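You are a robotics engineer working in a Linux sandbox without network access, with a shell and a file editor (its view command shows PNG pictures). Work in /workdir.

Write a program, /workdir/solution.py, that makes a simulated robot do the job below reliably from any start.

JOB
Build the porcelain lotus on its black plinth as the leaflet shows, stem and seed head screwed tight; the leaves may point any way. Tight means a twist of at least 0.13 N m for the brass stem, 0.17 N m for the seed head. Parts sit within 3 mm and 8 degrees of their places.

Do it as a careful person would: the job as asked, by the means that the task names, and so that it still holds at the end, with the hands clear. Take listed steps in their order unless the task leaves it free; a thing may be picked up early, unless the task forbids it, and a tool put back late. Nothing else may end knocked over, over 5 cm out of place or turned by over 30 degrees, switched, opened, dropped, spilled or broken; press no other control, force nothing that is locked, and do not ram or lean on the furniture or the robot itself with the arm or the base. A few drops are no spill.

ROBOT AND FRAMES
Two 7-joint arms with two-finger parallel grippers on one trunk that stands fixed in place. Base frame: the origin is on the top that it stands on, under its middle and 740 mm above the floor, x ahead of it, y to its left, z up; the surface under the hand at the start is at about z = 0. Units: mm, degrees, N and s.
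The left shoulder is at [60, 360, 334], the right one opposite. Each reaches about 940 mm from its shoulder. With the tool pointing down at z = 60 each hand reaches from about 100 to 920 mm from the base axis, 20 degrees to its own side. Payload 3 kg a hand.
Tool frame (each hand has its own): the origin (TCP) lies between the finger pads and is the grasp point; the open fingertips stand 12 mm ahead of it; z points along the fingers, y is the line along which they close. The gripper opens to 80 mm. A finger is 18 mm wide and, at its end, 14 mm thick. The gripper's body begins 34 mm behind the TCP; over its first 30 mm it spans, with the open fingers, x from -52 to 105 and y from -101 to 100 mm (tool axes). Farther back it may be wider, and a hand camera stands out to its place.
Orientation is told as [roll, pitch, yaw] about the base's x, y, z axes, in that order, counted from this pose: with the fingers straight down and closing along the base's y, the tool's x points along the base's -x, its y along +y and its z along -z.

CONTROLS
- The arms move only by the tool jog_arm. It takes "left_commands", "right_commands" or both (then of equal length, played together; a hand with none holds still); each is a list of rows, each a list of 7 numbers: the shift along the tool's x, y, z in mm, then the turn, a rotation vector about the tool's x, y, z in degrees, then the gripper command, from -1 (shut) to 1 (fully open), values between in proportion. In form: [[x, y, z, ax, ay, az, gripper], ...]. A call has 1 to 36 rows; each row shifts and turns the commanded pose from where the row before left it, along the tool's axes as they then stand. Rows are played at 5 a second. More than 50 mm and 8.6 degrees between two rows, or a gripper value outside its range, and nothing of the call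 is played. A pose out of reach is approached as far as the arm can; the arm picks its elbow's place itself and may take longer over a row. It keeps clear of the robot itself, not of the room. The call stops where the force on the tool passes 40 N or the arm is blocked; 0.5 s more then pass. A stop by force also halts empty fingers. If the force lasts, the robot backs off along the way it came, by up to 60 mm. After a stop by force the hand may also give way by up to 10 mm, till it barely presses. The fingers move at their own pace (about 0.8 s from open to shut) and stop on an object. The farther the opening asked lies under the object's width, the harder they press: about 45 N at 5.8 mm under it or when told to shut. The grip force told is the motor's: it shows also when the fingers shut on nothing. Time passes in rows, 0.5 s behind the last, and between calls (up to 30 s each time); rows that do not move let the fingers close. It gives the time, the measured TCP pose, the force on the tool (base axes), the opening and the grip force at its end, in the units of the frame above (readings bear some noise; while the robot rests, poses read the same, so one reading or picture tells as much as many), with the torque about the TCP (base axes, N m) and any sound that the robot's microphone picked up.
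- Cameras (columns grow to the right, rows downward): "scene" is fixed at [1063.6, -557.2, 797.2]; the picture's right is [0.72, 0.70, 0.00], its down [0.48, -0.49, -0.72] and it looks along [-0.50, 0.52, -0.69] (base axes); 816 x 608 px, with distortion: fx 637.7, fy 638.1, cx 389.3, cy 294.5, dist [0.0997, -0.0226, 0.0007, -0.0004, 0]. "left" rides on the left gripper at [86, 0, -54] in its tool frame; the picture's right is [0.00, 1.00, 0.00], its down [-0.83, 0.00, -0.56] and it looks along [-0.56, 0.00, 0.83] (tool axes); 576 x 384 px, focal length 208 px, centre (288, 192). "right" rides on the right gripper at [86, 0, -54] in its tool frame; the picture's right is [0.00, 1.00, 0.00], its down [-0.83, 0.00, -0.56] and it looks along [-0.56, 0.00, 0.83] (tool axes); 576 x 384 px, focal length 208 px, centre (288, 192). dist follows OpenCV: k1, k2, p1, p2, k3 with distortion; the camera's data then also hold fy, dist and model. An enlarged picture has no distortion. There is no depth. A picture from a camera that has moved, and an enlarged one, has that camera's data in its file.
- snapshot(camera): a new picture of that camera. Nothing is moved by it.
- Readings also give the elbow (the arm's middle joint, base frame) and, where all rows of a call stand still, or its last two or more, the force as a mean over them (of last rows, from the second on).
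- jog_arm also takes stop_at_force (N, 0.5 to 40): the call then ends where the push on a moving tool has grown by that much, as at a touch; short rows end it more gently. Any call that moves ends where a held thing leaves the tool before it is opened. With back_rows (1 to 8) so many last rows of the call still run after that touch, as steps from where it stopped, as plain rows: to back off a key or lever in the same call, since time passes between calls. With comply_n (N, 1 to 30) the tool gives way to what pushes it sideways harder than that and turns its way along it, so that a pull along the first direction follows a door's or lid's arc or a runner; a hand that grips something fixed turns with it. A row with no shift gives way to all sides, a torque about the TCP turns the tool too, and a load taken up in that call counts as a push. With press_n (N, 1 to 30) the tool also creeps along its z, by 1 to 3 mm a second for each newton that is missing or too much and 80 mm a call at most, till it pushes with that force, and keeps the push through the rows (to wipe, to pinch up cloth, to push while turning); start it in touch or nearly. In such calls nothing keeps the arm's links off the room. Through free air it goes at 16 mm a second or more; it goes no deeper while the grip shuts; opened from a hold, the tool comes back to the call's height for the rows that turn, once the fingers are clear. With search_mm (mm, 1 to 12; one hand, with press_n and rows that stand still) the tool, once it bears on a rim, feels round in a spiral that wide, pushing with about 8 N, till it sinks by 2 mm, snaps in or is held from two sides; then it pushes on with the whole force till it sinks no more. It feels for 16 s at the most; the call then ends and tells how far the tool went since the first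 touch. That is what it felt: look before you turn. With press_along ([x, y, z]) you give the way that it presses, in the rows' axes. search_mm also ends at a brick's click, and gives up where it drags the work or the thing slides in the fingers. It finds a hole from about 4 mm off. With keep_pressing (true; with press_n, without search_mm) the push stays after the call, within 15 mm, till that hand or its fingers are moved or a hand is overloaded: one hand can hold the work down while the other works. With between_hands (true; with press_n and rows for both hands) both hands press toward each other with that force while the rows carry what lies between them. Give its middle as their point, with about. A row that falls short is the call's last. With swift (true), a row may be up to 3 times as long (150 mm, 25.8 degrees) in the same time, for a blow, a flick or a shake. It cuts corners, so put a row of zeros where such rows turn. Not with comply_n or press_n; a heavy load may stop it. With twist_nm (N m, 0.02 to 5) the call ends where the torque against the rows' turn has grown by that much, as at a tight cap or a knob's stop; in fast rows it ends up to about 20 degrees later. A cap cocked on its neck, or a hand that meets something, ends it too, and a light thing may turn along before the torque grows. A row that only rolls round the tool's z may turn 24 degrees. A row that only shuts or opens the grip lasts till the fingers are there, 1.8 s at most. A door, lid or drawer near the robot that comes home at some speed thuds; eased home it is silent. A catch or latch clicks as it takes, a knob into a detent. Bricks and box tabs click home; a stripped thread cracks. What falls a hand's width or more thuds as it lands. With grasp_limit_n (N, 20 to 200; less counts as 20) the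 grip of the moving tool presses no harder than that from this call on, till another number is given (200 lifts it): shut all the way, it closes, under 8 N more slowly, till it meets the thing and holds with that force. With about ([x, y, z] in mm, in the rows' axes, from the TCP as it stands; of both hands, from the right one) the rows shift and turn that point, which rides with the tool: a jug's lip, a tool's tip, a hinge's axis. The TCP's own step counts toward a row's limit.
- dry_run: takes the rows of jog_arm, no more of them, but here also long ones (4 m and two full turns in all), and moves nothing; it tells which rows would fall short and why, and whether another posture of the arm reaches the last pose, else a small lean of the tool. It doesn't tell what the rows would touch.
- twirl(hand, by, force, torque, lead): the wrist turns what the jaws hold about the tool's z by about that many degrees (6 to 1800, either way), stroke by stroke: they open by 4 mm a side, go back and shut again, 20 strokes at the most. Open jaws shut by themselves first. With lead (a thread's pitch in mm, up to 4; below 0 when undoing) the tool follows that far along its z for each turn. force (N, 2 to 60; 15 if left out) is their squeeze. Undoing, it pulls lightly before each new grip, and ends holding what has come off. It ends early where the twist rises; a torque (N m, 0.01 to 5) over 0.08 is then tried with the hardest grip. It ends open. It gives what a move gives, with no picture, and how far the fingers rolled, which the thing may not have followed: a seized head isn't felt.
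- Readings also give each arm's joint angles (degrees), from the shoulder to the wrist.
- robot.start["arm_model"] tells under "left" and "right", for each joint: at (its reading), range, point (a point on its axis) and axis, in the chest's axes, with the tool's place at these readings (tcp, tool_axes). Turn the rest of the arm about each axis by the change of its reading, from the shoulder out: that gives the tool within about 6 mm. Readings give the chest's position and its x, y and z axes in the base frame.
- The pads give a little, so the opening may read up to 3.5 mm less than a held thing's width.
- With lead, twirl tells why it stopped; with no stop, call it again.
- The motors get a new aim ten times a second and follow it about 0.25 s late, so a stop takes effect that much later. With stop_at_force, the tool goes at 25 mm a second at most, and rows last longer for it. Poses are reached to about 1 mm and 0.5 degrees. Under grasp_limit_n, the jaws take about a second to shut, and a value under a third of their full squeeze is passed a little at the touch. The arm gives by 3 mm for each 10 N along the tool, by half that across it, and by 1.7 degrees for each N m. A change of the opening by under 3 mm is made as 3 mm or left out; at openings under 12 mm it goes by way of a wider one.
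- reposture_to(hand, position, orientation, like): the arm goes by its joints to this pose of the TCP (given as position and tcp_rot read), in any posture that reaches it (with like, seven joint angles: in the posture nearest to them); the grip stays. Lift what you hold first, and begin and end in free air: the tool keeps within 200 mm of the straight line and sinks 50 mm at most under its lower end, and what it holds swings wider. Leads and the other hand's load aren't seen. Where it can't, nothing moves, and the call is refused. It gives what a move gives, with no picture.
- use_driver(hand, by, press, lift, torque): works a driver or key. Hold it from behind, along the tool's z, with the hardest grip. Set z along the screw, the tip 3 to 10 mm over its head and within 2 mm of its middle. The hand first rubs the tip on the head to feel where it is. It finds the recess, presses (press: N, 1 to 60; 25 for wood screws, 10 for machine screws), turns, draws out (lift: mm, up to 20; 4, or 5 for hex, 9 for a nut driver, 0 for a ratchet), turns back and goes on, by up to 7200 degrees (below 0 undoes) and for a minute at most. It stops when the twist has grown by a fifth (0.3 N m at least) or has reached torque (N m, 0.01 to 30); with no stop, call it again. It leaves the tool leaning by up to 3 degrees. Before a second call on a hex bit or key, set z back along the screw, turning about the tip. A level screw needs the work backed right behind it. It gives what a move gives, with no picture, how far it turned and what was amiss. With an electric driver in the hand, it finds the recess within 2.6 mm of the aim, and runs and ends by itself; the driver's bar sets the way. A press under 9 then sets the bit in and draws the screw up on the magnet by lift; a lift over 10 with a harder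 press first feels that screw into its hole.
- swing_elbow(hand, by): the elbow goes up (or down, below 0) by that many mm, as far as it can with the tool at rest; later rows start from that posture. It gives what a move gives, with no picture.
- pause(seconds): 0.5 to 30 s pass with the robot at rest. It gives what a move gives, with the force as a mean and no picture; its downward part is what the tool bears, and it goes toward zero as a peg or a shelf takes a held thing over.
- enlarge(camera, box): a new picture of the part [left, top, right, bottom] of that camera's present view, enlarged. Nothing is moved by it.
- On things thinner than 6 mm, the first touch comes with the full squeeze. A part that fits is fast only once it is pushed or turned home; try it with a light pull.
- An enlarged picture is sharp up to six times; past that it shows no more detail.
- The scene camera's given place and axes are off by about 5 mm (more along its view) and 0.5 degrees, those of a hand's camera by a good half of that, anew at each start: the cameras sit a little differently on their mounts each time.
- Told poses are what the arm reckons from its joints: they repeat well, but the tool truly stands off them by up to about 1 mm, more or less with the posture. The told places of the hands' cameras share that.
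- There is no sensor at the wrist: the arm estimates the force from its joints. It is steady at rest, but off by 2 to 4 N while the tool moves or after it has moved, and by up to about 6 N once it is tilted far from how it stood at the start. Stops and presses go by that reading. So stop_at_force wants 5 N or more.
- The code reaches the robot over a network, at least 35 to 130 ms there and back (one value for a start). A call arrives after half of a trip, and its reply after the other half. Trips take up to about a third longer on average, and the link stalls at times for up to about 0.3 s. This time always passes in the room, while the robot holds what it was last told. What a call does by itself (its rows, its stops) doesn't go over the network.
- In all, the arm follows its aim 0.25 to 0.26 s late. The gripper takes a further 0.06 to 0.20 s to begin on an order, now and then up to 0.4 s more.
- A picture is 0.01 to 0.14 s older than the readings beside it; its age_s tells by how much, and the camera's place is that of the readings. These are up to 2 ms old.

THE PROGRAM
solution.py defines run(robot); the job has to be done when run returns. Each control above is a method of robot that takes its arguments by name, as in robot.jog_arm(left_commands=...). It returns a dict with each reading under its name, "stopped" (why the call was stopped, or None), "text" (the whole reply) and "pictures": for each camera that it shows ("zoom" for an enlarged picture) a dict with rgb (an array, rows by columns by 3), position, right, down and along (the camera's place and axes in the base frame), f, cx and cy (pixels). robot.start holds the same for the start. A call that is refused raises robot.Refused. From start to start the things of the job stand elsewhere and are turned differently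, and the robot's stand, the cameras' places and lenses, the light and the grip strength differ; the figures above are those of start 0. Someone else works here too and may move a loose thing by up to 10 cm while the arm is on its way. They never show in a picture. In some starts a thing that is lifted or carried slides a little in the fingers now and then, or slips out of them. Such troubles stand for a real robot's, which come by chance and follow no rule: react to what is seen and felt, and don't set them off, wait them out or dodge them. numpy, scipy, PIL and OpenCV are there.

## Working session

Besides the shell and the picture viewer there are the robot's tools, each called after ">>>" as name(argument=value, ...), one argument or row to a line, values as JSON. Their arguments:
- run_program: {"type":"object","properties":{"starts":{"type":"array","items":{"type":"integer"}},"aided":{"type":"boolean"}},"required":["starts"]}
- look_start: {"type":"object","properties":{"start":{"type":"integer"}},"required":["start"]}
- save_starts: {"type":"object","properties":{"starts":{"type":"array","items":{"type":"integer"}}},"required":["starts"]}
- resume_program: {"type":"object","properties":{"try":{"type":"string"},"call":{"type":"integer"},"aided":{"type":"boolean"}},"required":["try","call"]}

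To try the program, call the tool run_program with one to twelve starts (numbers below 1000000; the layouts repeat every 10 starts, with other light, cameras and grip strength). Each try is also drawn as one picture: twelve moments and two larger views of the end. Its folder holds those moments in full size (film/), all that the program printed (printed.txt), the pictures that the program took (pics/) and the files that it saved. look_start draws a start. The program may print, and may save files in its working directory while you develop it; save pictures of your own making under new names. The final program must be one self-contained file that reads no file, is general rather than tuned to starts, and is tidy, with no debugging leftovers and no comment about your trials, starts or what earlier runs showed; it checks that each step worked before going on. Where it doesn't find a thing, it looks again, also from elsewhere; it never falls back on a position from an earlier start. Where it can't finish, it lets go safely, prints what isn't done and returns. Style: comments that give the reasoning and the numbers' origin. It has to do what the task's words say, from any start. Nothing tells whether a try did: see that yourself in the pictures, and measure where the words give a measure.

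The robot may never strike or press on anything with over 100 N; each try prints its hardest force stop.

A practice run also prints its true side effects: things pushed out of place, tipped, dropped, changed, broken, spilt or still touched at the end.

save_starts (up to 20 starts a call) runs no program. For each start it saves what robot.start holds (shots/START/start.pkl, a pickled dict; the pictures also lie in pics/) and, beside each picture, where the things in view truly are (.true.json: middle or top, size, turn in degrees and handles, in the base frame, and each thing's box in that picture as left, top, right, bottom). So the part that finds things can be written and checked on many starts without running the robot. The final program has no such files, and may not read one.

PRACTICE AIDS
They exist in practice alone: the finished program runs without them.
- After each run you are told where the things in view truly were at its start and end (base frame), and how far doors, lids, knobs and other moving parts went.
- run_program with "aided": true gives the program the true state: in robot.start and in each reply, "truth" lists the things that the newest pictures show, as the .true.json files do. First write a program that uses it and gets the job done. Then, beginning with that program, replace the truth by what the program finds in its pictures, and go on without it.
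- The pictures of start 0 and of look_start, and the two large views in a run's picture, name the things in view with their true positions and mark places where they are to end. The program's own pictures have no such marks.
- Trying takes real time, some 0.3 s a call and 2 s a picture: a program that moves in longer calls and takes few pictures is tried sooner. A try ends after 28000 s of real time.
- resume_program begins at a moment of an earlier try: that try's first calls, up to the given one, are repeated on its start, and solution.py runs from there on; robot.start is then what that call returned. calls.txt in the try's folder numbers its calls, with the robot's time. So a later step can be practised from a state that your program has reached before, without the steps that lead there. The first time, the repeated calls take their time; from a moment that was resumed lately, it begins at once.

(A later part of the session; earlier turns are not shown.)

```bash
cd /workdir/work; ls; wc -l src/*.py; cat build.sh; ls ../runs | tail -20
```

```text
a.png
b.png
base0.py
build.sh
c.png
cal.pkl
cal_plinth.pkl
dat.py
e1.py
e2.py
ed.py
hand019.pkl
insp019.pkl
jl.py
jl2.py
kin.py
leaf.png
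lib.py
m0.png
m1.png
mk_hand.py
mk_insp.py
mont.py
show.py
side.py
src
src_v1
src_v2
src_v3
t_age.py
t_bd.py
t_bead.py
t_cal.py
t_cal2.py
t_find.py
t_h2.py
t_h3.py
t_hand.py
t_head.py
t_insp.py
t_la.py
t_lay.py
t_ly.py
t_pad.py
t_set.py
t_set2.py
t_shape.py
t_st.py
t_sv.py
t_tip.py
   97 src/data1.py
  102 src/dev.py
  170 src/hand.py
  493 src/job.py
  105 src/motion.py
  396 src/parts.py
  162 src/vision.py
   18 src/x_dry.py
   50 src/x_sab.py
   42 src/x_torque.py
 1635 total
#!/bin/sh
cd /workdir/work/src
if [ "$1" = final ]; then cat motion.py vision.py parts.py hand.py job.py > ../../solution.py
else cat motion.py vision.py parts.py hand.py job.py dev.py $1 > ../../solution.py; fi
python3 -m py_compile ../../solution.py && wc -l ../../solution.py
014_start28
014_start29
015_start30
015_start33
016_start21
016_start24
016_start27
016_start30
016_start33
017_start8
018_start40
018_start43
019_start40
019_start41
019_start42
019_start43
019_start44
019_start46
019_start47
019_start48
```

```bash
cd /workdir/work; cat src/motion.py src/vision.py
```

```text
import time
from dataclasses import dataclass
from itertools import product

import numpy as np
import cv2
from scipy.spatial.transform import Rotation

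UP = np.array([0.0, 0.0, 1.0])
DOWNWARD = np.diag([-1.0, 1.0, -1.0])       # the tool's axes at roll = pitch = yaw = 0


def turn(axis, degrees):
    return Rotation.from_rotvec(np.radians(degrees) * np.asarray(axis, float)).as_matrix()


def heading(degrees):
    """The level unit vector at this angle from the base's x."""
    return np.array([np.cos(np.radians(degrees)), np.sin(np.radians(degrees)), 0.0])


def wrap(angle, period=360.0):
    return (angle + period / 2) % period - period / 2


def righting(a, b):
    """The least rotation that turns direction a into direction b."""
    axis = np.cross(a, b)
    return turn(axis / (np.linalg.norm(axis) + 1e-12), np.degrees(np.arctan2(np.linalg.norm(axis), a @ b)))


def attitude(yaw, pitch=0.0):
    """Tool axes. With pitch > 0 the hand comes in from heading(yaw), camera on top."""
    return turn(UP, yaw) @ turn([0, 1, 0], pitch) @ DOWNWARD


class Arm:
    def __init__(self, robot, name):
        self.robot, self.name = robot, name
        self.side = 1 if name == 'left' else -1
        self.opening = 80.0
        self.read(robot.start)

    def read(self, reply):
        self.reply = reply
        self.p = np.array(reply[self.name + '_position'], float)
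        self.R = Rotation.from_euler('xyz', reply[self.name + '_tcp_rot'], degrees=True).as_matrix() @ DOWNWARD
        self.width = reply[self.name + '_width']

    def commands(self, rows):
        return {self.name + '_commands': [[float(v) for v in (*row, self.opening / 40 - 1)] for row in rows]}

    def play(self, rows, **options):
        """Plays rows of shift and turn; tells whether all of them ran."""
        for i in range(0, len(rows), 36):
            self.read(self.robot.jog_arm(**self.commands(rows[i:i + 36]), **options))
            if self.reply['stopped']:
                return False
        return True

    def split(self, R):
        """Yaw and lean of the tool. The yaw is counted within the last joint's range, whose
        middle lies about 75 degrees toward the other arm."""
        x, y, z, w = Rotation.from_matrix(R @ DOWNWARD).as_quat()
        middle = -75 * self.side
        yaw = middle + wrap(2 * np.degrees(np.arctan2(z, w)) - middle)
        return yaw, Rotation.from_matrix(turn(UP, -yaw) @ R @ DOWNWARD).as_rotvec(degrees=True)

    def rows(self, poses, step, swing):
        """Straight lines through the poses (position, axes), at most `step` mm and `swing` degrees a row."""
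        rows, p, R = [], self.p, self.R
        for goal_p, goal_R in poses:
            start, (yaw0, lean0), (yaw1, lean1) = p, self.split(R), self.split(goal_R)
            angle = np.hypot(yaw1 - yaw0, np.linalg.norm(lean1 - lean0))
            count = int(max(np.linalg.norm(goal_p - start) / step, angle / swing)) + 1
            for f in np.arange(1, count + 1) / count:
                next_p = start + f * (goal_p - start)
                next_R = turn(UP, yaw0 + f * (yaw1 - yaw0)) @ turn(lean0 + f * (lean1 - lean0), 1) @ DOWNWARD
                rows.append([*(R.T @ (next_p - p)), *Rotation.from_matrix(R.T @ next_R).as_rotvec(degrees=True)])
                p, R = next_p, next_R
        return rows

    def go(self, *poses, step=45.0, **options):
        return self.play(self.rows(poses, step, 8), **options)

    def reaches(self, *poses):
        return 'every row is in reach' in self.robot.dry_run(**self.commands(self.rows(poses, 120, 24)))['text']

    def settle(self, p, R):
        """A long move ends about 1 mm off; short ones take most of that away."""
        for _ in range(3):
            if not self.go((p, R)):
                return False
            if np.linalg.norm(self.p - p) < 0.45:
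                break
        return True

    def grip(self, opening, **options):
        self.opening = float(np.clip(opening, 0, 80))
        self.play([[0] * 6], **options)

    def roll(self, degrees, advance=0.0):
        """Turns about the tool's z (clockwise from above) while advancing along it."""
        count = int(abs(degrees) / 23.5) + 1
        return self.play([[0, 0, advance / count, 0, 0, degrees / count]] * count)


# ---------------------------------------------------------------- pictures and edge fitting

class View:
    """One picture of a hand camera, its told place corrected by the camera's mount error."""

    def __init__(self, picture, mount):
        axes = np.column_stack([picture['right'], picture['down'], picture['along']])
        self.eye = np.array(picture['position'], float) + axes @ mount[:3]
        self.axes = axes @ turn(mount[3:], 1)
        self.f, self.centre = picture['f'], np.array([picture['cx'], picture['cy']]) - 0.5
        self.rgb = np.float32(picture['rgb'])
        self.even = cv2.GaussianBlur(self.rgb, (0, 0), 1.0) / (np.median(self.rgb) + 30)
        self.fields = {}

    def project(self, points):
        q = (points - self.eye) @ self.axes
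        return self.centre + self.f * q[..., :2] / np.maximum(q[..., 2:], 1.0)

    def onto(self, pixels, z):
        """Where the rays through these pixels meet the height z."""
        flat = (np.asarray(pixels, float) - self.centre) / self.f
        rays = flat @ self.axes[:, :2].T + self.axes[:, 2]
        return self.eye + rays * (np.asarray(z, float) - self.eye[2])[..., None] / rays[..., 2:]

    def pixels_per_mm(self, point):
        return self.f / max((point - self.eye) @ self.axes[:, 2], 1.0)

    def inside(self, pixels):
        return np.all((pixels > 1) & (pixels < np.array(self.rgb.shape[1::-1]) - 2), axis=-1)

    def sample(self, image, pixels):
        flat = np.float32(pixels).reshape(-1, pixels.shape[-2], 2)
        values = cv2.remap(image, flat, None, cv2.INTER_LINEAR, borderMode=cv2.BORDER_REPLICATE)
        return values.reshape(pixels.shape[:-1] + image.shape[2:])

    def edge_field(self, blur):
        """Products of the colour gradient (xx, xy, yy), scaled so that a step reads the same
        at any blur."""
        if blur not in self.fields:
            soft = cv2.GaussianBlur(self.even, (0, 0), blur)
            gx, gy = (cv2.Sobel(soft, cv2.CV_32F, *d) * np.hypot(blur, 1.5) / 3.2 for d in ((1, 0), (0, 1)))
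            self.fields[blur] = np.dstack([(a * b).sum(2) for a, b in ((gx, gx), (gx, gy), (gy, gy))])
        return self.fields[blur]


# A shape is an array with one row for each edge point: place, tangent, the normals of the two
# faces that meet there, and a radius. A row with a radius lies on the part's axis and stands
# for the outline of a cylinder, which depends on where it is seen from.

def curve(points, face_a=0.0, face_b=0.0, radius=0.0):
    rows = np.zeros((len(points), 13))
    tangents = np.gradient(points, axis=0)
    rows[:, :3], rows[:, 3:6] = points, tangents / np.linalg.norm(tangents, axis=1, keepdims=True)
    rows[:, 6:9], rows[:, 9:12], rows[:, 12] = face_a, face_b, radius
    return rows


def line(a, b, count, *more):
    return curve(np.linspace(a, b, count + 2, dtype=float)[1:-1], *more)


def circle(radius, z, cap=1, side=0, count=24, x=0.0, y=0.0):
    """A rim, seen if its cap (facing up, or down for -1) or its side is."""
    angles = np.arange(-1, count + 1) * 2 * np.pi / count
    out = np.column_stack([np.cos(angles), np.sin(angles), 0 * angles])
    return curve(out * radius + [x, y, z], cap * UP, side * out + cap * UP * (side == 0))[1:-1]


def flanks(radius, low, high, count):
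    return np.vstack([line(low * UP, high * UP, count, 0, 0, r) for r in (radius, -radius)])


def trace(shape, view, places, turns):
    """Pixels, unit normals and visibility of the shape's points, for many poses at once."""
    sight = np.einsum('nji,nj->ni', turns, view.eye - places)[:, None] - shape[:, :3]
    across = np.stack([-sight[..., 1], sight[..., 0], 0 * sight[..., 0]], -1)
    local = shape[:, :3] + shape[:, 12:] * across / (np.linalg.norm(across, axis=-1, keepdims=True) + 1e-9)
    points = places[:, None] + local @ turns.transpose(0, 2, 1)
    pixels = view.project(points)
    along = view.project(points + shape[:, 3:6] @ turns.transpose(0, 2, 1)) - pixels
    normals = along[..., ::-1] * [1, -1] / (np.linalg.norm(along, axis=-1, keepdims=True) + 1e-9)
    facing = np.maximum((sight * shape[:, 6:9]).sum(-1), (sight * shape[:, 9:12]).sum(-1)) >= 0
    return pixels, normals, facing


def scores(shape, views, places, turns, slack):
    """For each pose, the share of its edge points that have an edge within about `slack` mm."""
    total = 0.0
    for view in views:
        pixels, n, facing = trace(shape, view, places, turns)
        blur = round(max(0.6 * slack * view.pixels_per_mm(places[0]), 1.0))
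        xx, xy, yy = np.moveaxis(view.sample(view.edge_field(blur), pixels), -1, 0)
        across = xx * n[..., 0] ** 2 + 2 * xy * n[..., 0] * n[..., 1] + yy * n[..., 1] ** 2
        step = np.sqrt(np.maximum(across - 2 * (xx + yy - across), 0))     # only edges that run our way
        total += (step / (step + 0.12) * facing * view.inside(pixels)).sum(1) / facing.sum(1)
    return total / len(views)


def nearest_edges(view, pixels, normals, reach):
    """Offset along each normal (pixels) to the best edge within reach, and its weight."""
    offsets = np.arange(-np.ceil(reach) - 2, np.ceil(reach) + 3)
    strips = view.sample(view.even, pixels[:, None] + offsets[:, None] * normals[:, None])
    slope = np.linalg.norm(strips[:, 2:] - strips[:, :-2], axis=2)
    before, middle, after = slope[:, :-2], slope[:, 1:-1], slope[:, 2:]
    merit = middle * ((middle >= before) & (middle >= after)) * np.exp(-(offsets[2:-2] / reach) ** 2)
    best = np.arange(len(pixels)), merit.argmax(1)
    peak = 0.5 * (after - before)[best] / ((2 * middle - before - after)[best] + 1e-6)
    return offsets[2:-2][best[1]] + np.clip(peak, -0.5, 0.5), (merit[best] / (merit[best] + 0.08)) ** 2


def descend(traces, count, stiffness, reaches):
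    """Robust Gauss-Newton fit of `count` parameters to the nearest edges. traces(x) gives, for
    rows x of parameters, (view, pixels per mm, pixels, normals, visibility) of each view."""
    x = np.zeros(count)
    for reach in reaches:
        matrix, vector = np.diag(stiffness * np.ones(count)), -stiffness * x
        for view, scale, pixels, normals, facing in traces(x + np.vstack([0 * x, 0.1 * np.eye(count)])):
            offsets, weights = nearest_edges(view, pixels[0], normals[0], max(reach * scale, 2.0))
            offsets = offsets / scale
            weights *= facing[0] * view.inside(pixels[0]) / (1 + (2.5 * offsets / reach) ** 2)
            slopes = ((pixels[1:] - pixels[0]) * normals[0]).sum(-1) / (0.1 * scale)
            matrix, vector = matrix + (slopes * weights) @ slopes.T, vector + slopes @ (weights * offsets)
        x = x + np.linalg.solve(matrix, vector)
    return x


def refine(shape, views, place, axes, shifts, spins=(), reaches=(2, 2, 1.5, 1, 1, 0.6, 0.6)):
    """Fits a pose, letting it shift along `shifts` and turn about `spins` (base frame)."""
    shifts, spins = np.reshape(shifts, (-1, 3)), np.reshape(spins, (-1, 3))

    def poses(x):
        return place + x[:, :len(shifts)] @ shifts, turn(x[:, len(shifts):] @ spins, 1) @ axes

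    def traces(x):
        return [(view, view.pixels_per_mm(place), *trace(shape, view, *poses(x))) for view in views]

    places, turns = poses(descend(traces, len(shifts) + len(spins), 1e-3, reaches)[None])
    return places[0], turns[0]


def pad_edges(opening):
    """Edges of the black finger pads (tool frame) that a hand camera sees: the tip, the two
    seams with the white finger, and the far lower edge."""
    edges = [([8.75, 2, 8.5], [8.75, 8.7, 8.5], 8), ([8.75, 9.75, 7.5], [8.75, 9.75, -7], 12),
             ([6.7, 7.45, -8], [-7.7, 7.45, -8], 10), ([-8.75, 2, -6.75], [-8.75, 6.4, -6.75], 6)]
    return np.vstack([line(*((np.array([a, b]) + [0, opening / 2, 0]) * [1, side, 1]), count)
                      for a, b, count in edges for side in (1, -1)])


def mount_error(picture, tool_place, tool_axes, opening):
    """How far the camera truly sits from its told place (shift, turn; its own axes), from where
    its picture shows the pads. Only the roll of the turn can be told from them."""
    view, shape = View(picture, np.zeros(6)), pad_edges(opening)
    shifts = grid(steps(9, 1), steps(9, 1), steps(15, 1.5)) @ view.axes.T
    place, axes = best_pose(shape, [view], tool_place + shifts, tool_axes[None], 0.9)
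    place, axes = refine(shape, [view], place, axes, np.eye(3), view.axes[:, 2], (1.5, 1, 1, 0.5, 0.5))
    back = tool_axes @ axes.T
    eye = tool_place + back @ (view.eye - place)
    error = np.r_[(eye - view.eye) @ view.axes, Rotation.from_matrix(back).as_rotvec(degrees=True) @ view.axes]
    return error, scores(shape, [view], place[None], axes[None], 0.2)[0]
```

```bash
cd /workdir/work; cat src/parts.py
```

```text
# ---------------------------------------------------------------- the parts
# Sizes are in mm, measured on the parts. A part's origin is the middle of its underside, z runs
# along its bore, and x points to a petal's tip or to the leaf's blade.

def hub(height):
    """An 18 mm hub with a 9 mm bore; both edges lie 1 mm down, under their chamfers."""
    return np.vstack([circle(4.5, height - 1), circle(9.15, height - 1, side=1)])


def barrel(height):
    """A hub that stands free, so that its whole outside shows."""
    return np.vstack([hub(height), circle(9.15, 1, cap=-1, side=1), circle(4.5, 1, cap=-1), flanks(9.15, 1, height - 1, 6)])


def petals(count, radius, height, inward, downward, breadth=1.0):
    """The rim from each tip toward the next notch; it falls inward and downward as a parabola."""
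    s = np.linspace(0, 1, 9)
    r, z = radius - inward[0] * s - inward[1] * s ** 2, height - downward[0] * s - downward[1] * s ** 2
    angles = [(k + way * breadth * s / 2) * 2 * np.pi / count for k in range(count) for way in (1, -1)]
    return np.vstack([curve(np.column_stack([r * np.cos(a), r * np.sin(a), z]))[1:-1] for a in angles])


def blade(middle, radius):
    stalk = [line([10, y, 7], [middle - radius, y, 7], 5) for y in (-2.5, 2.5)]
    return np.vstack([circle(radius, 11.3, count=40, x=middle), *stalk])


def block(half, height):
    """Top edges (1 mm down, as they are rounded) and foot edges of a square block."""
    return np.vstack([line(half * (heading(a) - heading(a + 90)) + z * UP,
                           half * (heading(a) + heading(a + 90)) + z * UP, 14, cap * UP, heading(a))
                      for a in (0, 90, 180, 270) for z, cap in ((height - 1, 1), (0.5, -1))])


def threaded_end(top, length):
    """An M8 end: its flat, the taper under it, and the thread down to where it stops."""
    return np.vstack([circle(3.3, top, count=16), circle(4.0, top - 2.5, count=16),
                      flanks(4.15, top - length + 2, top - 3, 4), circle(4.2, top - length, cap=-1, side=1, count=16)])


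@dataclass(eq=False)
class Kind:
    name: str
    colour: tuple       # log(red / green), log(blue / green), log(green), less those of the table
    size: float         # radius of its patch of colour, seen from above
    reach: float        # how far it extends from its axis
    top: float          # its height
    shape: np.ndarray
    height: float = 0   # what it adds to the stack
    period: float = 0   # the turn that repeats its outline; 0 if it is round


STEM_LENGTH, PLINTH_TOP, STUD_TOP = 181.0, 30.0, 41.0
FOOT = np.vstack([circle(12, 16, side=1), circle(11.7, 0.5, cap=-1, side=1), flanks(12, 0, 16, 3)])
TIP = np.vstack([threaded_end(STEM_LENGTH, 13.5), flanks(4.1, 135, STEM_LENGTH - 13, 8)])
STUD = threaded_end(STUD_TOP, STUD_TOP - PLINTH_TOP)
POD = np.vstack([circle(13.4, 26, side=1, count=32), circle(13.2, 13, cap=-1, side=1), flanks(13.2, 13, 25, 4),
                 circle(7.6, 0, cap=-1, side=1, count=16), circle(4.2, 0, cap=-1, count=12)])
SEEDS = np.vstack([circle(2.1, 26.9, count=8, x=x, y=y)
                   for x, y, _ in [0 * UP] + [7.85 * heading(k * 360 / 7) for k in range(7)]])

PLINTH = Kind('plinth', (-0.16, 0.25, -0.73), 55, 78, STUD_TOP, block(55, PLINTH_TOP), period=90)
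STEM = Kind('stem', (0.2, -0.45, -0.7), 12, 12, STEM_LENGTH, np.vstack([FOOT, flanks(4.1, 20, 135, 16), TIP]), 16)
ROD = Kind('stem', STEM.colour, 12, 12, STEM_LENGTH, np.vstack([FOOT, flanks(4.1, 20, 165, 16)]), 16)
BEAD = Kind('bead', (-0.40, -0.15, -0.40), 9, 9, 18, barrel(18), 18)
LARGE_LEAF = Kind('large leaf', (-0.67, -0.04, -0.40), 38, 102, 14, np.vstack([hub(14), blade(64.3, 38.1)]), 14, 360)
SMALL_LEAF = Kind('small leaf', (-0.67, -0.04, -0.40), 27, 80, 14, np.vstack([hub(14), blade(53.2, 27.1)]), 14, 360)
LEAF_HUB = Kind("leaf's hub", LARGE_LEAF.colour, 9, 9, 14, barrel(14), 14)
SEPALS = Kind('sepal ring', (-0.32, -0.32, -0.16), 32, 36, 12,
              np.vstack([hub(12), petals(5, 35.7, 9.5, (2.6, 2.3), (0.4, 2.3), 0.62)]), 12, 72)
WIDEST = Kind('widest ring', (-0.09, 0.20, 0.06), 56, 62, 43,
              np.vstack([hub(15), petals(8, 61.7, 42.8, (5.5, 4.1), (12.8, 9.6))]), 15, 45)
WIDE = Kind('wide ring', (0.06, 0.24, -0.12), 47, 52, 39,
            np.vstack([hub(15), petals(8, 51.9, 38.6, (4.6, 3.2), (12.2, 8.7))]), 15, 45)
NARROW = Kind('narrow ring', (0.30, 0.35, -0.56), 38, 41, 32,
              np.vstack([hub(15), petals(7, 40.8, 31.6, (3.6, 1.8), (9.3, 7.4))]), 15, 360 / 7)
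SMALLEST = Kind('smallest ring', (0.62, 0.52, -1.17), 27, 29, 24,
                np.vstack([hub(15), petals(6, 28.9, 23.8, (2.5, 0.4), (6.3, 5.4))]), 15, 60)
SEED_HEAD = Kind('seed head', (-0.02, -0.66, 0.03), 13, 14, 26, np.vstack([POD, SEEDS]), 26, 360 / 7)
LEAVES, RINGS = (LARGE_LEAF, SMALL_LEAF), (WIDEST, WIDE, NARROW, SMALLEST)
KINDS = (PLINTH, STEM, BEAD, *LEAVES, SEPALS, *RINGS, SEED_HEAD)

WOODS = [(0, 0, 0), (0.06, 0.04, -0.5), (0.08, 0.0, -1.1), (0.22, -0.14, -0.35)]    # table, board, shade, floor
PALETTE = WOODS + sorted({kind.colour for kind in KINDS})
BOARD = 10.0                                                                         # the boards' thickness
TOPS = np.float32([0, BOARD, 0, 0] + [max(BOARD + kind.top * (kind is not STEM) for kind in KINDS if kind.colour == colour)
                                      for colour in PALETTE[len(WOODS):]])
GREENS = [PALETTE.index(kind.colour) for kind in (BEAD, LARGE_LEAF, SEPALS)]


@dataclass
class Part:
    kind: Kind
    place: np.ndarray
    axes: np.ndarray

    @property
    def tilt(self):
        return np.degrees(np.arccos(np.clip(self.axes[2, 2], -1, 1)))

    @property
    def yaw(self):
        a = self.axes
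        return np.degrees(np.arctan2(a[1, 0] - a[0, 1], a[0, 0] + a[1, 1]))

    @property
    def points(self):
        return self.place + self.kind.shape[:, :3] @ self.axes.T

    def at(self, z):
        return self.place + z * self.axes[:, 2]

    def reversed(self):
        """End for end, which to a bead is all the same."""
        return Part(self.kind, self.at(self.kind.top), self.axes @ turn([1, 0, 0], 180))

    def moved(self, p, R):
        return Part(self.kind, p + R @ self.place, R @ self.axes)

    def seen_from(self, p, R):
        return self.moved(-R.T @ p, R.T)

    def score(self, views):
        return scores(self.kind.shape, views, self.place[None], self.axes[None], 0.3)[0]


# ---------------------------------------------------------------- finding them

LEVEL, FLAT = np.eye(3)[None], np.eye(3)[:2]      # the one upright pose; the two level directions


def grid(*axes):
    return np.stack(np.meshgrid(*axes, indexing='ij'), -1).reshape(-1, len(axes)).astype(float)


def steps(limit, step):
    return np.arange(-limit, limit + step / 2, step)


def log_colour(rgb):
    red, green, blue = np.moveaxis(np.log(rgb + 4), -1, 0)
    return np.stack([red - green, blue - green, green], -1)


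def table_colour(view):
    """The bare table is the brighter half of what lies in front of the robot. Colours are told
    against it, which takes out the light's strength and the camera's cast."""
    pixels = view.project(grid(np.arange(330, 690, 8), steps(550, 8), [0]))
    colours = log_colour(view.sample(view.rgb, pixels[view.inside(pixels) & (pixels[:, 1] < FINGER_ROW)]))
    return np.median(colours[colours[:, 2] > np.percentile(colours[:, 2], 55)], axis=0)


def classify(colours):
    """Index of the nearest colour of the palette; brightness counts little, as shade changes it."""
    weights = np.float32([1, 1, 0.25])
    palette = np.float32(PALETTE) * weights
    return ((palette ** 2).sum(1) - 2 * (colours * weights) @ palette.T).argmin(-1)


def share(mask, inner, outer):
    """How much of the ring between these radii (mm) is filled, on a map of 2 mm cells."""
    r = np.hypot(*np.meshgrid(*[steps(2 * int(outer / 2), 2)] * 2))
    kernel = np.float32((r >= inner) & (r <= outer))
    return cv2.filter2D(np.float32(mask), -1, kernel / kernel.sum())


FINGER_ROW = 244        # the open fingers begin below this row of a hand camera's whole picture


class Survey:
    """A whole picture, sorted by colour: where parts may lie, and what is in a hand's way."""

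    def __init__(self, view):
        self.view, self.table = view, table_colour(view)
        self.labels = np.uint8(classify(log_colour(view.rgb) - self.table))
        self.labels[FINGER_ROW:] = 0
        self.leaflet = self.blank_leaflet()
        xs, ys = np.arange(120, 780, 2), view.eye[1] + steps(420, 2)
        self.cells = grid(xs, ys, [20]).reshape(len(xs), len(ys), 3)        # at a part's mid height

    def blank_leaflet(self):
        """The leaflet is the long white patch that runs out of the picture's top. Its drawings
        would pass for parts, so it is blanked. Gives points of its foot."""
        white = cv2.morphologyEx(np.uint8(self.labels == PALETTE.index(WIDEST.colour)), cv2.MORPH_CLOSE, np.ones((3, 3)))
        for outline in cv2.findContours(white, cv2.RETR_EXTERNAL, cv2.CHAIN_APPROX_SIMPLE)[0]:
            rim = self.view.onto(outline[:, 0], 0)
            if outline[:, 0, 1].min() == 0 and np.ptp(rim[:, 1]) > 190:
                cv2.fillConvexPoly(self.labels, cv2.convexHull(outline), 0)
                return rim[rim[:, 0] > rim[:, 0].max() - 40]

    def look_up(self, image, points):
        return cv2.remap(image, np.float32(self.view.project(points)), None, cv2.INTER_NEAREST)

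    def spots(self, kind):
        """Merit and place of where such a part may be: a disc of its size full of its colour,
        with little of that colour around it."""
        if kind is STEM:
            return self.rods()
        own = np.float32(self.labels == PALETTE.index(kind.colour))
        like = np.float32(np.isin(self.labels, GREENS)) if kind is BEAD else own
        merit = (share(self.look_up((own + like) / 2, self.cells), 0, kind.size)
                 - share(self.look_up(like, self.cells), kind.size + 4, 1.2 * kind.size + 8))
        return [(merit[at], self.cells[at][None]) for at in self.peaks(merit, max(kind.size, 16))]

    def rods(self):
        """Merit and ends of thin brass lines as long as the stem, upright or lying."""
        own = np.float32(self.labels == PALETTE.index(STEM.colour))
        lines = [(70 * UP, UP)] + [(-8 * UP, heading(a)) for a in range(0, 180, 6)]        # middle, direction
        filled = [np.mean([self.look_up(own, self.cells + middle + t * way) for t in steps(84, 21)], axis=0)
                  for middle, way in lines]
        merits = np.array([share(line, 0, 2) - share(line, 12, 16) for line in filled])
        merits[0] *= 1.3        # seen from aside, an upright line also passes for a lying one
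        found = []
        for at in self.peaks(merits.max(0), 60):
            middle, way = lines[merits[:, at[0], at[1]].argmax()]
            found.append((merits.max(0)[at], self.cells[at] + middle + np.outer([-90, 90], way)))
        return found

    def peaks(self, merit, apart):
        merit, found = merit.copy(), []
        while merit.max() > 0.25 and len(found) < 5:
            found.append(np.unravel_index(merit.argmax(), merit.shape))
            merit[np.linalg.norm(self.cells - self.cells[found[-1]], axis=-1) < apart] = 0
        return found

    def crowding(self, points, target):
        """For each row of points, how deep they reach into things other than the target. A point
        can be inside a thing only if it shows on its patch of colour and lies under its top."""
        tops = cv2.medianBlur(TOPS[self.labels], 3)
        outline = self.view.project(np.vstack([target.points, target.points * [1, 1, 0] + BOARD * UP]))
        own = cv2.fillConvexPoly(np.zeros_like(self.labels), cv2.convexHull(np.int32(outline)), 1)
        tops[cv2.dilate(own, np.ones((5, 5))) > 0] = 0
        depth = sum(weight * np.maximum(self.look_up(cv2.dilate(tops, np.ones((size, size))), points) - points[..., 2], 0)
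                    for size, weight in ((3, 1.0), (11, 0.1)))      # touching counts more than coming close
        if self.leaflet is not None:                                 # it leans back at 55 degrees
            x, y, z = np.moveaxis(points, -1, 0)
            beside = np.maximum(self.leaflet[:, 1].min() - y, y - self.leaflet[:, 1].max())
            depth += (beside < 15) * np.maximum(1.45 * (self.leaflet[:, 0].max() + 15 - x) - z, 0)
        return depth.sum(-1)


def best_pose(shape, views, places, turns, slack):
    """The best of these poses; places and turns are paired as numpy broadcasts them."""
    places, turns = np.broadcast_arrays(np.asarray(places)[..., None], turns)
    places, turns = places[..., 0].reshape(-1, 3), turns.reshape(-1, 3, 3)
    best = np.concatenate([scores(shape, views, places[i:i + 2000], turns[i:i + 2000], slack)
                           for i in range(0, len(places), 2000)]).argmax()
    return places[best], turns[best]


def leanings(limit, step):
    """Rotations that lean the z axis every way, by up to `limit` degrees."""
    leans = grid(steps(limit, step), steps(limit, step), [0])
    return turn(leans[np.linalg.norm(leans, axis=1) <= limit + 1], 1)


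def spins(period, step):
    return turn(grid([0], [0], np.arange(0, max(period, 1), step)), 1)


def dark_spots(view, near, within):
    """Pixels that may be a hub's bore: much darker than the ring around them."""
    scale, grey = view.pixels_per_mm(near), view.even.sum(2)
    depth = cv2.GaussianBlur(grey, (0, 0), 6 * scale) / (cv2.GaussianBlur(grey, (0, 0), 2 * scale) + 0.15)
    rows, columns = np.nonzero((depth == cv2.dilate(depth, np.ones((15, 15)))) & (depth > 1.15))
    spots = np.column_stack([columns, rows])[np.argsort(-depth[rows, columns])]
    return spots[np.linalg.norm(spots - view.project(near), axis=1) < within * scale][:4]


def patch_middle(kind, views, near, table):
    """The middle of a small part, from its patch of colour in two views. Their told places
    disagree by a millimetre or two, too much for so small a thing, so they are moved to agree."""
    rays = {}
    for view in views:
        labels = classify(log_colour(cv2.blur(view.rgb, (5, 5))) - table)
        patch = np.isin(labels, GREENS if kind is BEAD else PALETTE.index(kind.colour))
        outlines = cv2.findContours(np.uint8(patch), cv2.RETR_EXTERNAL, cv2.CHAIN_APPROX_SIMPLE)[0]
        least = (0.7 * kind.size * view.pixels_per_mm(near)) ** 2
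        middles = [np.array([m['m10'], m['m01']]) / m['m00']
                   for m in (cv2.moments(cv2.convexHull(o)) for o in outlines) if m['m00'] > least]
        if middles:
            ray = view.onto(min(middles, key=lambda m: np.linalg.norm(m - view.project(near))), 0) - view.eye
            rays[view] = np.eye(3) - np.outer(ray, ray) / (ray @ ray)       # takes out what runs along the ray
    middle = np.linalg.solve(sum(rays.values(), 1e-3 * np.eye(3)),
                             sum((across @ view.eye for view, across in rays.items()), 1e-3 * near))
    for view, across in rays.items():
        view.eye[0] += np.clip(across @ (middle - view.eye), -1.5, 1.5)[0] * (kind is BEAD)
    return middle


def first_guesses(kind, views, spot, table):
    """Rough poses of a loose part near this spot."""
    near = spot.mean(0)
    if kind is STEM and np.ptp(spot[:, 2]) > 0:
        places = near * [1, 1, 0] + grid(steps(18, 1.5), steps(18, 1.5), [0, BOARD, PLINTH_TOP])
        yield best_pose(kind.shape, views, places, LEVEL, 1)
    elif kind is STEM:
        for foot, tip in (spot, spot[::-1]):
            axes, turns = righting(UP, tip - foot), righting(UP, tip - foot) @ leanings(12, 3)
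            middles = near + grid(steps(6, 3), steps(6, 3), steps(24, 4)) @ axes.T
            yield best_pose(kind.shape[::2], views, middles[:, None] - 90 * turns[:, :, 2], turns, 2)
    elif kind is SEED_HEAD:
        places = patch_middle(kind, views, near, table) - 24 * UP + grid(steps(3, 1), steps(3, 1), steps(6, 3))
        place, _ = best_pose(POD, views, places, LEVEL, 1)
        yield best_pose(kind.shape, views, place, spins(kind.period, 5), 1)
    elif kind is BEAD:
        middles = patch_middle(kind, views, near, table) * [1, 1, 0] + grid(steps(3, 1), steps(3, 1), [9, BOARD + 9])
        for turns in (LEVEL, spins(180, 7.5) @ turn([0, 1, 0], 90)):         # standing, lying
            yield best_pose(kind.shape, views, middles[:, None] - 9 * turns[:, :, 2], turns, 1)
    else:
        for pixel in dark_spots(views[0], near, kind.reach - kind.size + 25):
            top, _ = best_pose(hub(0), views, views[0].onto(pixel, np.arange(8.0, 70.0, 2.0)), LEVEL, 1.5)
            top, _ = refine(hub(0), views, top, np.eye(3), np.eye(3), reaches=(2, 1.5, 1))
            if scores(hub(0), views, top[None], LEVEL, 0.5)[0] > 0.3:
                turns = (leanings(27, 9 if kind in LEAVES else 4.5)[:, None] @ spins(kind.period, 3)).reshape(-1, 3, 3)
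                yield best_pose(kind.shape[::2], views, top - kind.height * turns[:, :, 2], turns, 2)


def colour_fits(part, view, table):
    """Whether the part has its kind's colour. The hubs of the leaves and of the sepal ring look
    much like beads, so a bead must also stand clear of other green."""
    kind = part.kind
    pixels = trace(kind.shape, view, part.place[None], part.axes[None])[0][0]
    middle = view.project(part.at(9)) if kind is BEAD else pixels.mean(0)
    colours = log_colour(view.sample(view.rgb, middle + 0.85 * (pixels - middle))) - table
    seen = PALETTE[classify(np.median(colours, axis=0))]
    if kind is not BEAD:
        return kind is STEM or seen == kind.colour
    around = part.at(9) + 20 * np.array([heading(a) for a in range(0, 360, 10)])
    green = np.isin(classify(log_colour(view.sample(view.rgb, view.project(around))) - table), GREENS)
    return seen in (BEAD.colour, SEPALS.colour) and green.mean() < 0.4


def fitted(kind, views, place, axes):
    """The part, fitted freely from this rough pose."""
    return Part(kind, *refine(kind.shape, views, place, axes, np.eye(3), axes.T[:3 if kind.period else 2]))


def rested(part, views):
    """The free fit scatters by 3 mm in height and some degrees in tilt. So the part is taken to
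    stand or lie flat on the table or on a board, unless that fits clearly worse."""
    kind, lying = part.kind, part.tilt > 45
    slope = -0.046 * (kind is STEM)         # from its foot down to its tip
    axes = righting(part.axes[:, 2], part.axes[:, 2] * [1, 1, 0] + slope * UP if lying else UP) @ part.axes
    place = part.at(kind.height) - kind.height * axes[:, 2]
    for z in np.array([0, BOARD, PLINTH_TOP]) + kind.size * lying:
        if abs(place[2] - z) < 4.5:
            place[2] = z
    flat = Part(kind, *refine(kind.shape, views, place, axes, FLAT, UP if kind.period or lying else ()))
    slight = np.linalg.norm(axes[:, 2] - part.axes[:, 2]) * max(kind.reach, kind.top) < 3.5
    return flat if slight or flat.score(views) > part.score(views) - 0.05 else part


def recognise(kind, views, spot, table):
    """Score and pose of such a part near this spot, from two enlarged views."""
    parts = [rested(fitted(kind, views, *guess), views) for guess in first_guesses(kind, views, spot, table)]
    found = [(part.score(views), part) for part in parts if colour_fits(part, views[0], table)]
    return max(found, key=lambda pair: pair[0], default=(0, None))


def from_near_by(view, part):
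    """The part in a close, slanting view. Only this tells for sure which way a small one lies."""
    kind, lying = part.kind, part.tilt > 60
    open_to_doubt = lying and kind is not STEM
    turns = spins(360 * open_to_doubt, 7.5) @ part.axes
    middles = part.at(kind.top / 2) + grid(steps(4, 1), steps(4, 1), steps(BOARD * open_to_doubt, BOARD))
    guess = best_pose(kind.shape, [view], middles[:, None] - kind.top / 2 * turns[:, :, 2], turns, 1)
    return Part(kind, *refine(kind.shape, [view], *guess, FLAT, UP if kind.period or lying else ()))


def part_in_hand(view, was, p, R):
    """A held part, which can slide along the pads and swing about the line between them. Tilted
    the other way a round top looks much the same, so the old pose competes with the search."""
    kind, slides = was.kind, grid(steps(7.5, 1.5), [0], steps(7.5, 1.5)) @ R.T
    swings = turn(np.outer(steps(30, 60 / (kind.reach + 9)), R[:, 1]), 1)
    found = best_pose(kind.shape[::2], [view], p + swings @ (was.place - p) + slides[:, None], swings @ was.axes, 1.2)
    fits = [Part(kind, *refine(kind.shape, [view], place, axes, R.T[::2], [R[:, 1], axes[:, 2]][:2 if kind.period else 1]))
            for place, axes in ((was.place, was.axes), found)]
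    return max(fits, key=lambda part: part.score([view]))


def stem_in_hand(view, was, p, R):
    """The held stem. Along the fingers it lies in the pads' groove; across them it may lie anywhere.
    The camera tells its slide only to 3 mm, so a smaller change than twice that is not believed."""
    length, swings = (p - was.place) @ was.axes[:, 2], turn(np.outer(steps(8, 0.4), R[:, 1]), 1) @ was.axes
    across = abs(was.axes[:, 2] @ R[:, 2]) < 0.5
    pivot = was.at(length) if across else p
    places = pivot - (length + np.arange(-9, 33.0))[:, None, None] * swings[:, :, 2]
    slid = np.linalg.norm(best_pose(STEM.shape[::2], [view], places, swings, 1.2)[0] - pivot)
    length = slid if abs(slid - length) > 6 else length
    shape = STEM.shape - length * np.eye(13)[2]         # with its origin between the pads
    pivots = pivot + np.outer(steps(4 * across, 1), R[:, 2])[:, None]
    pivot, axes = refine(shape, [view], *best_pose(shape, [view], pivots, swings, 1), R[:, 2] if across else (), was.axes.T[:2])
    return Part(STEM, pivot - length * axes[:, 2], axes)
```

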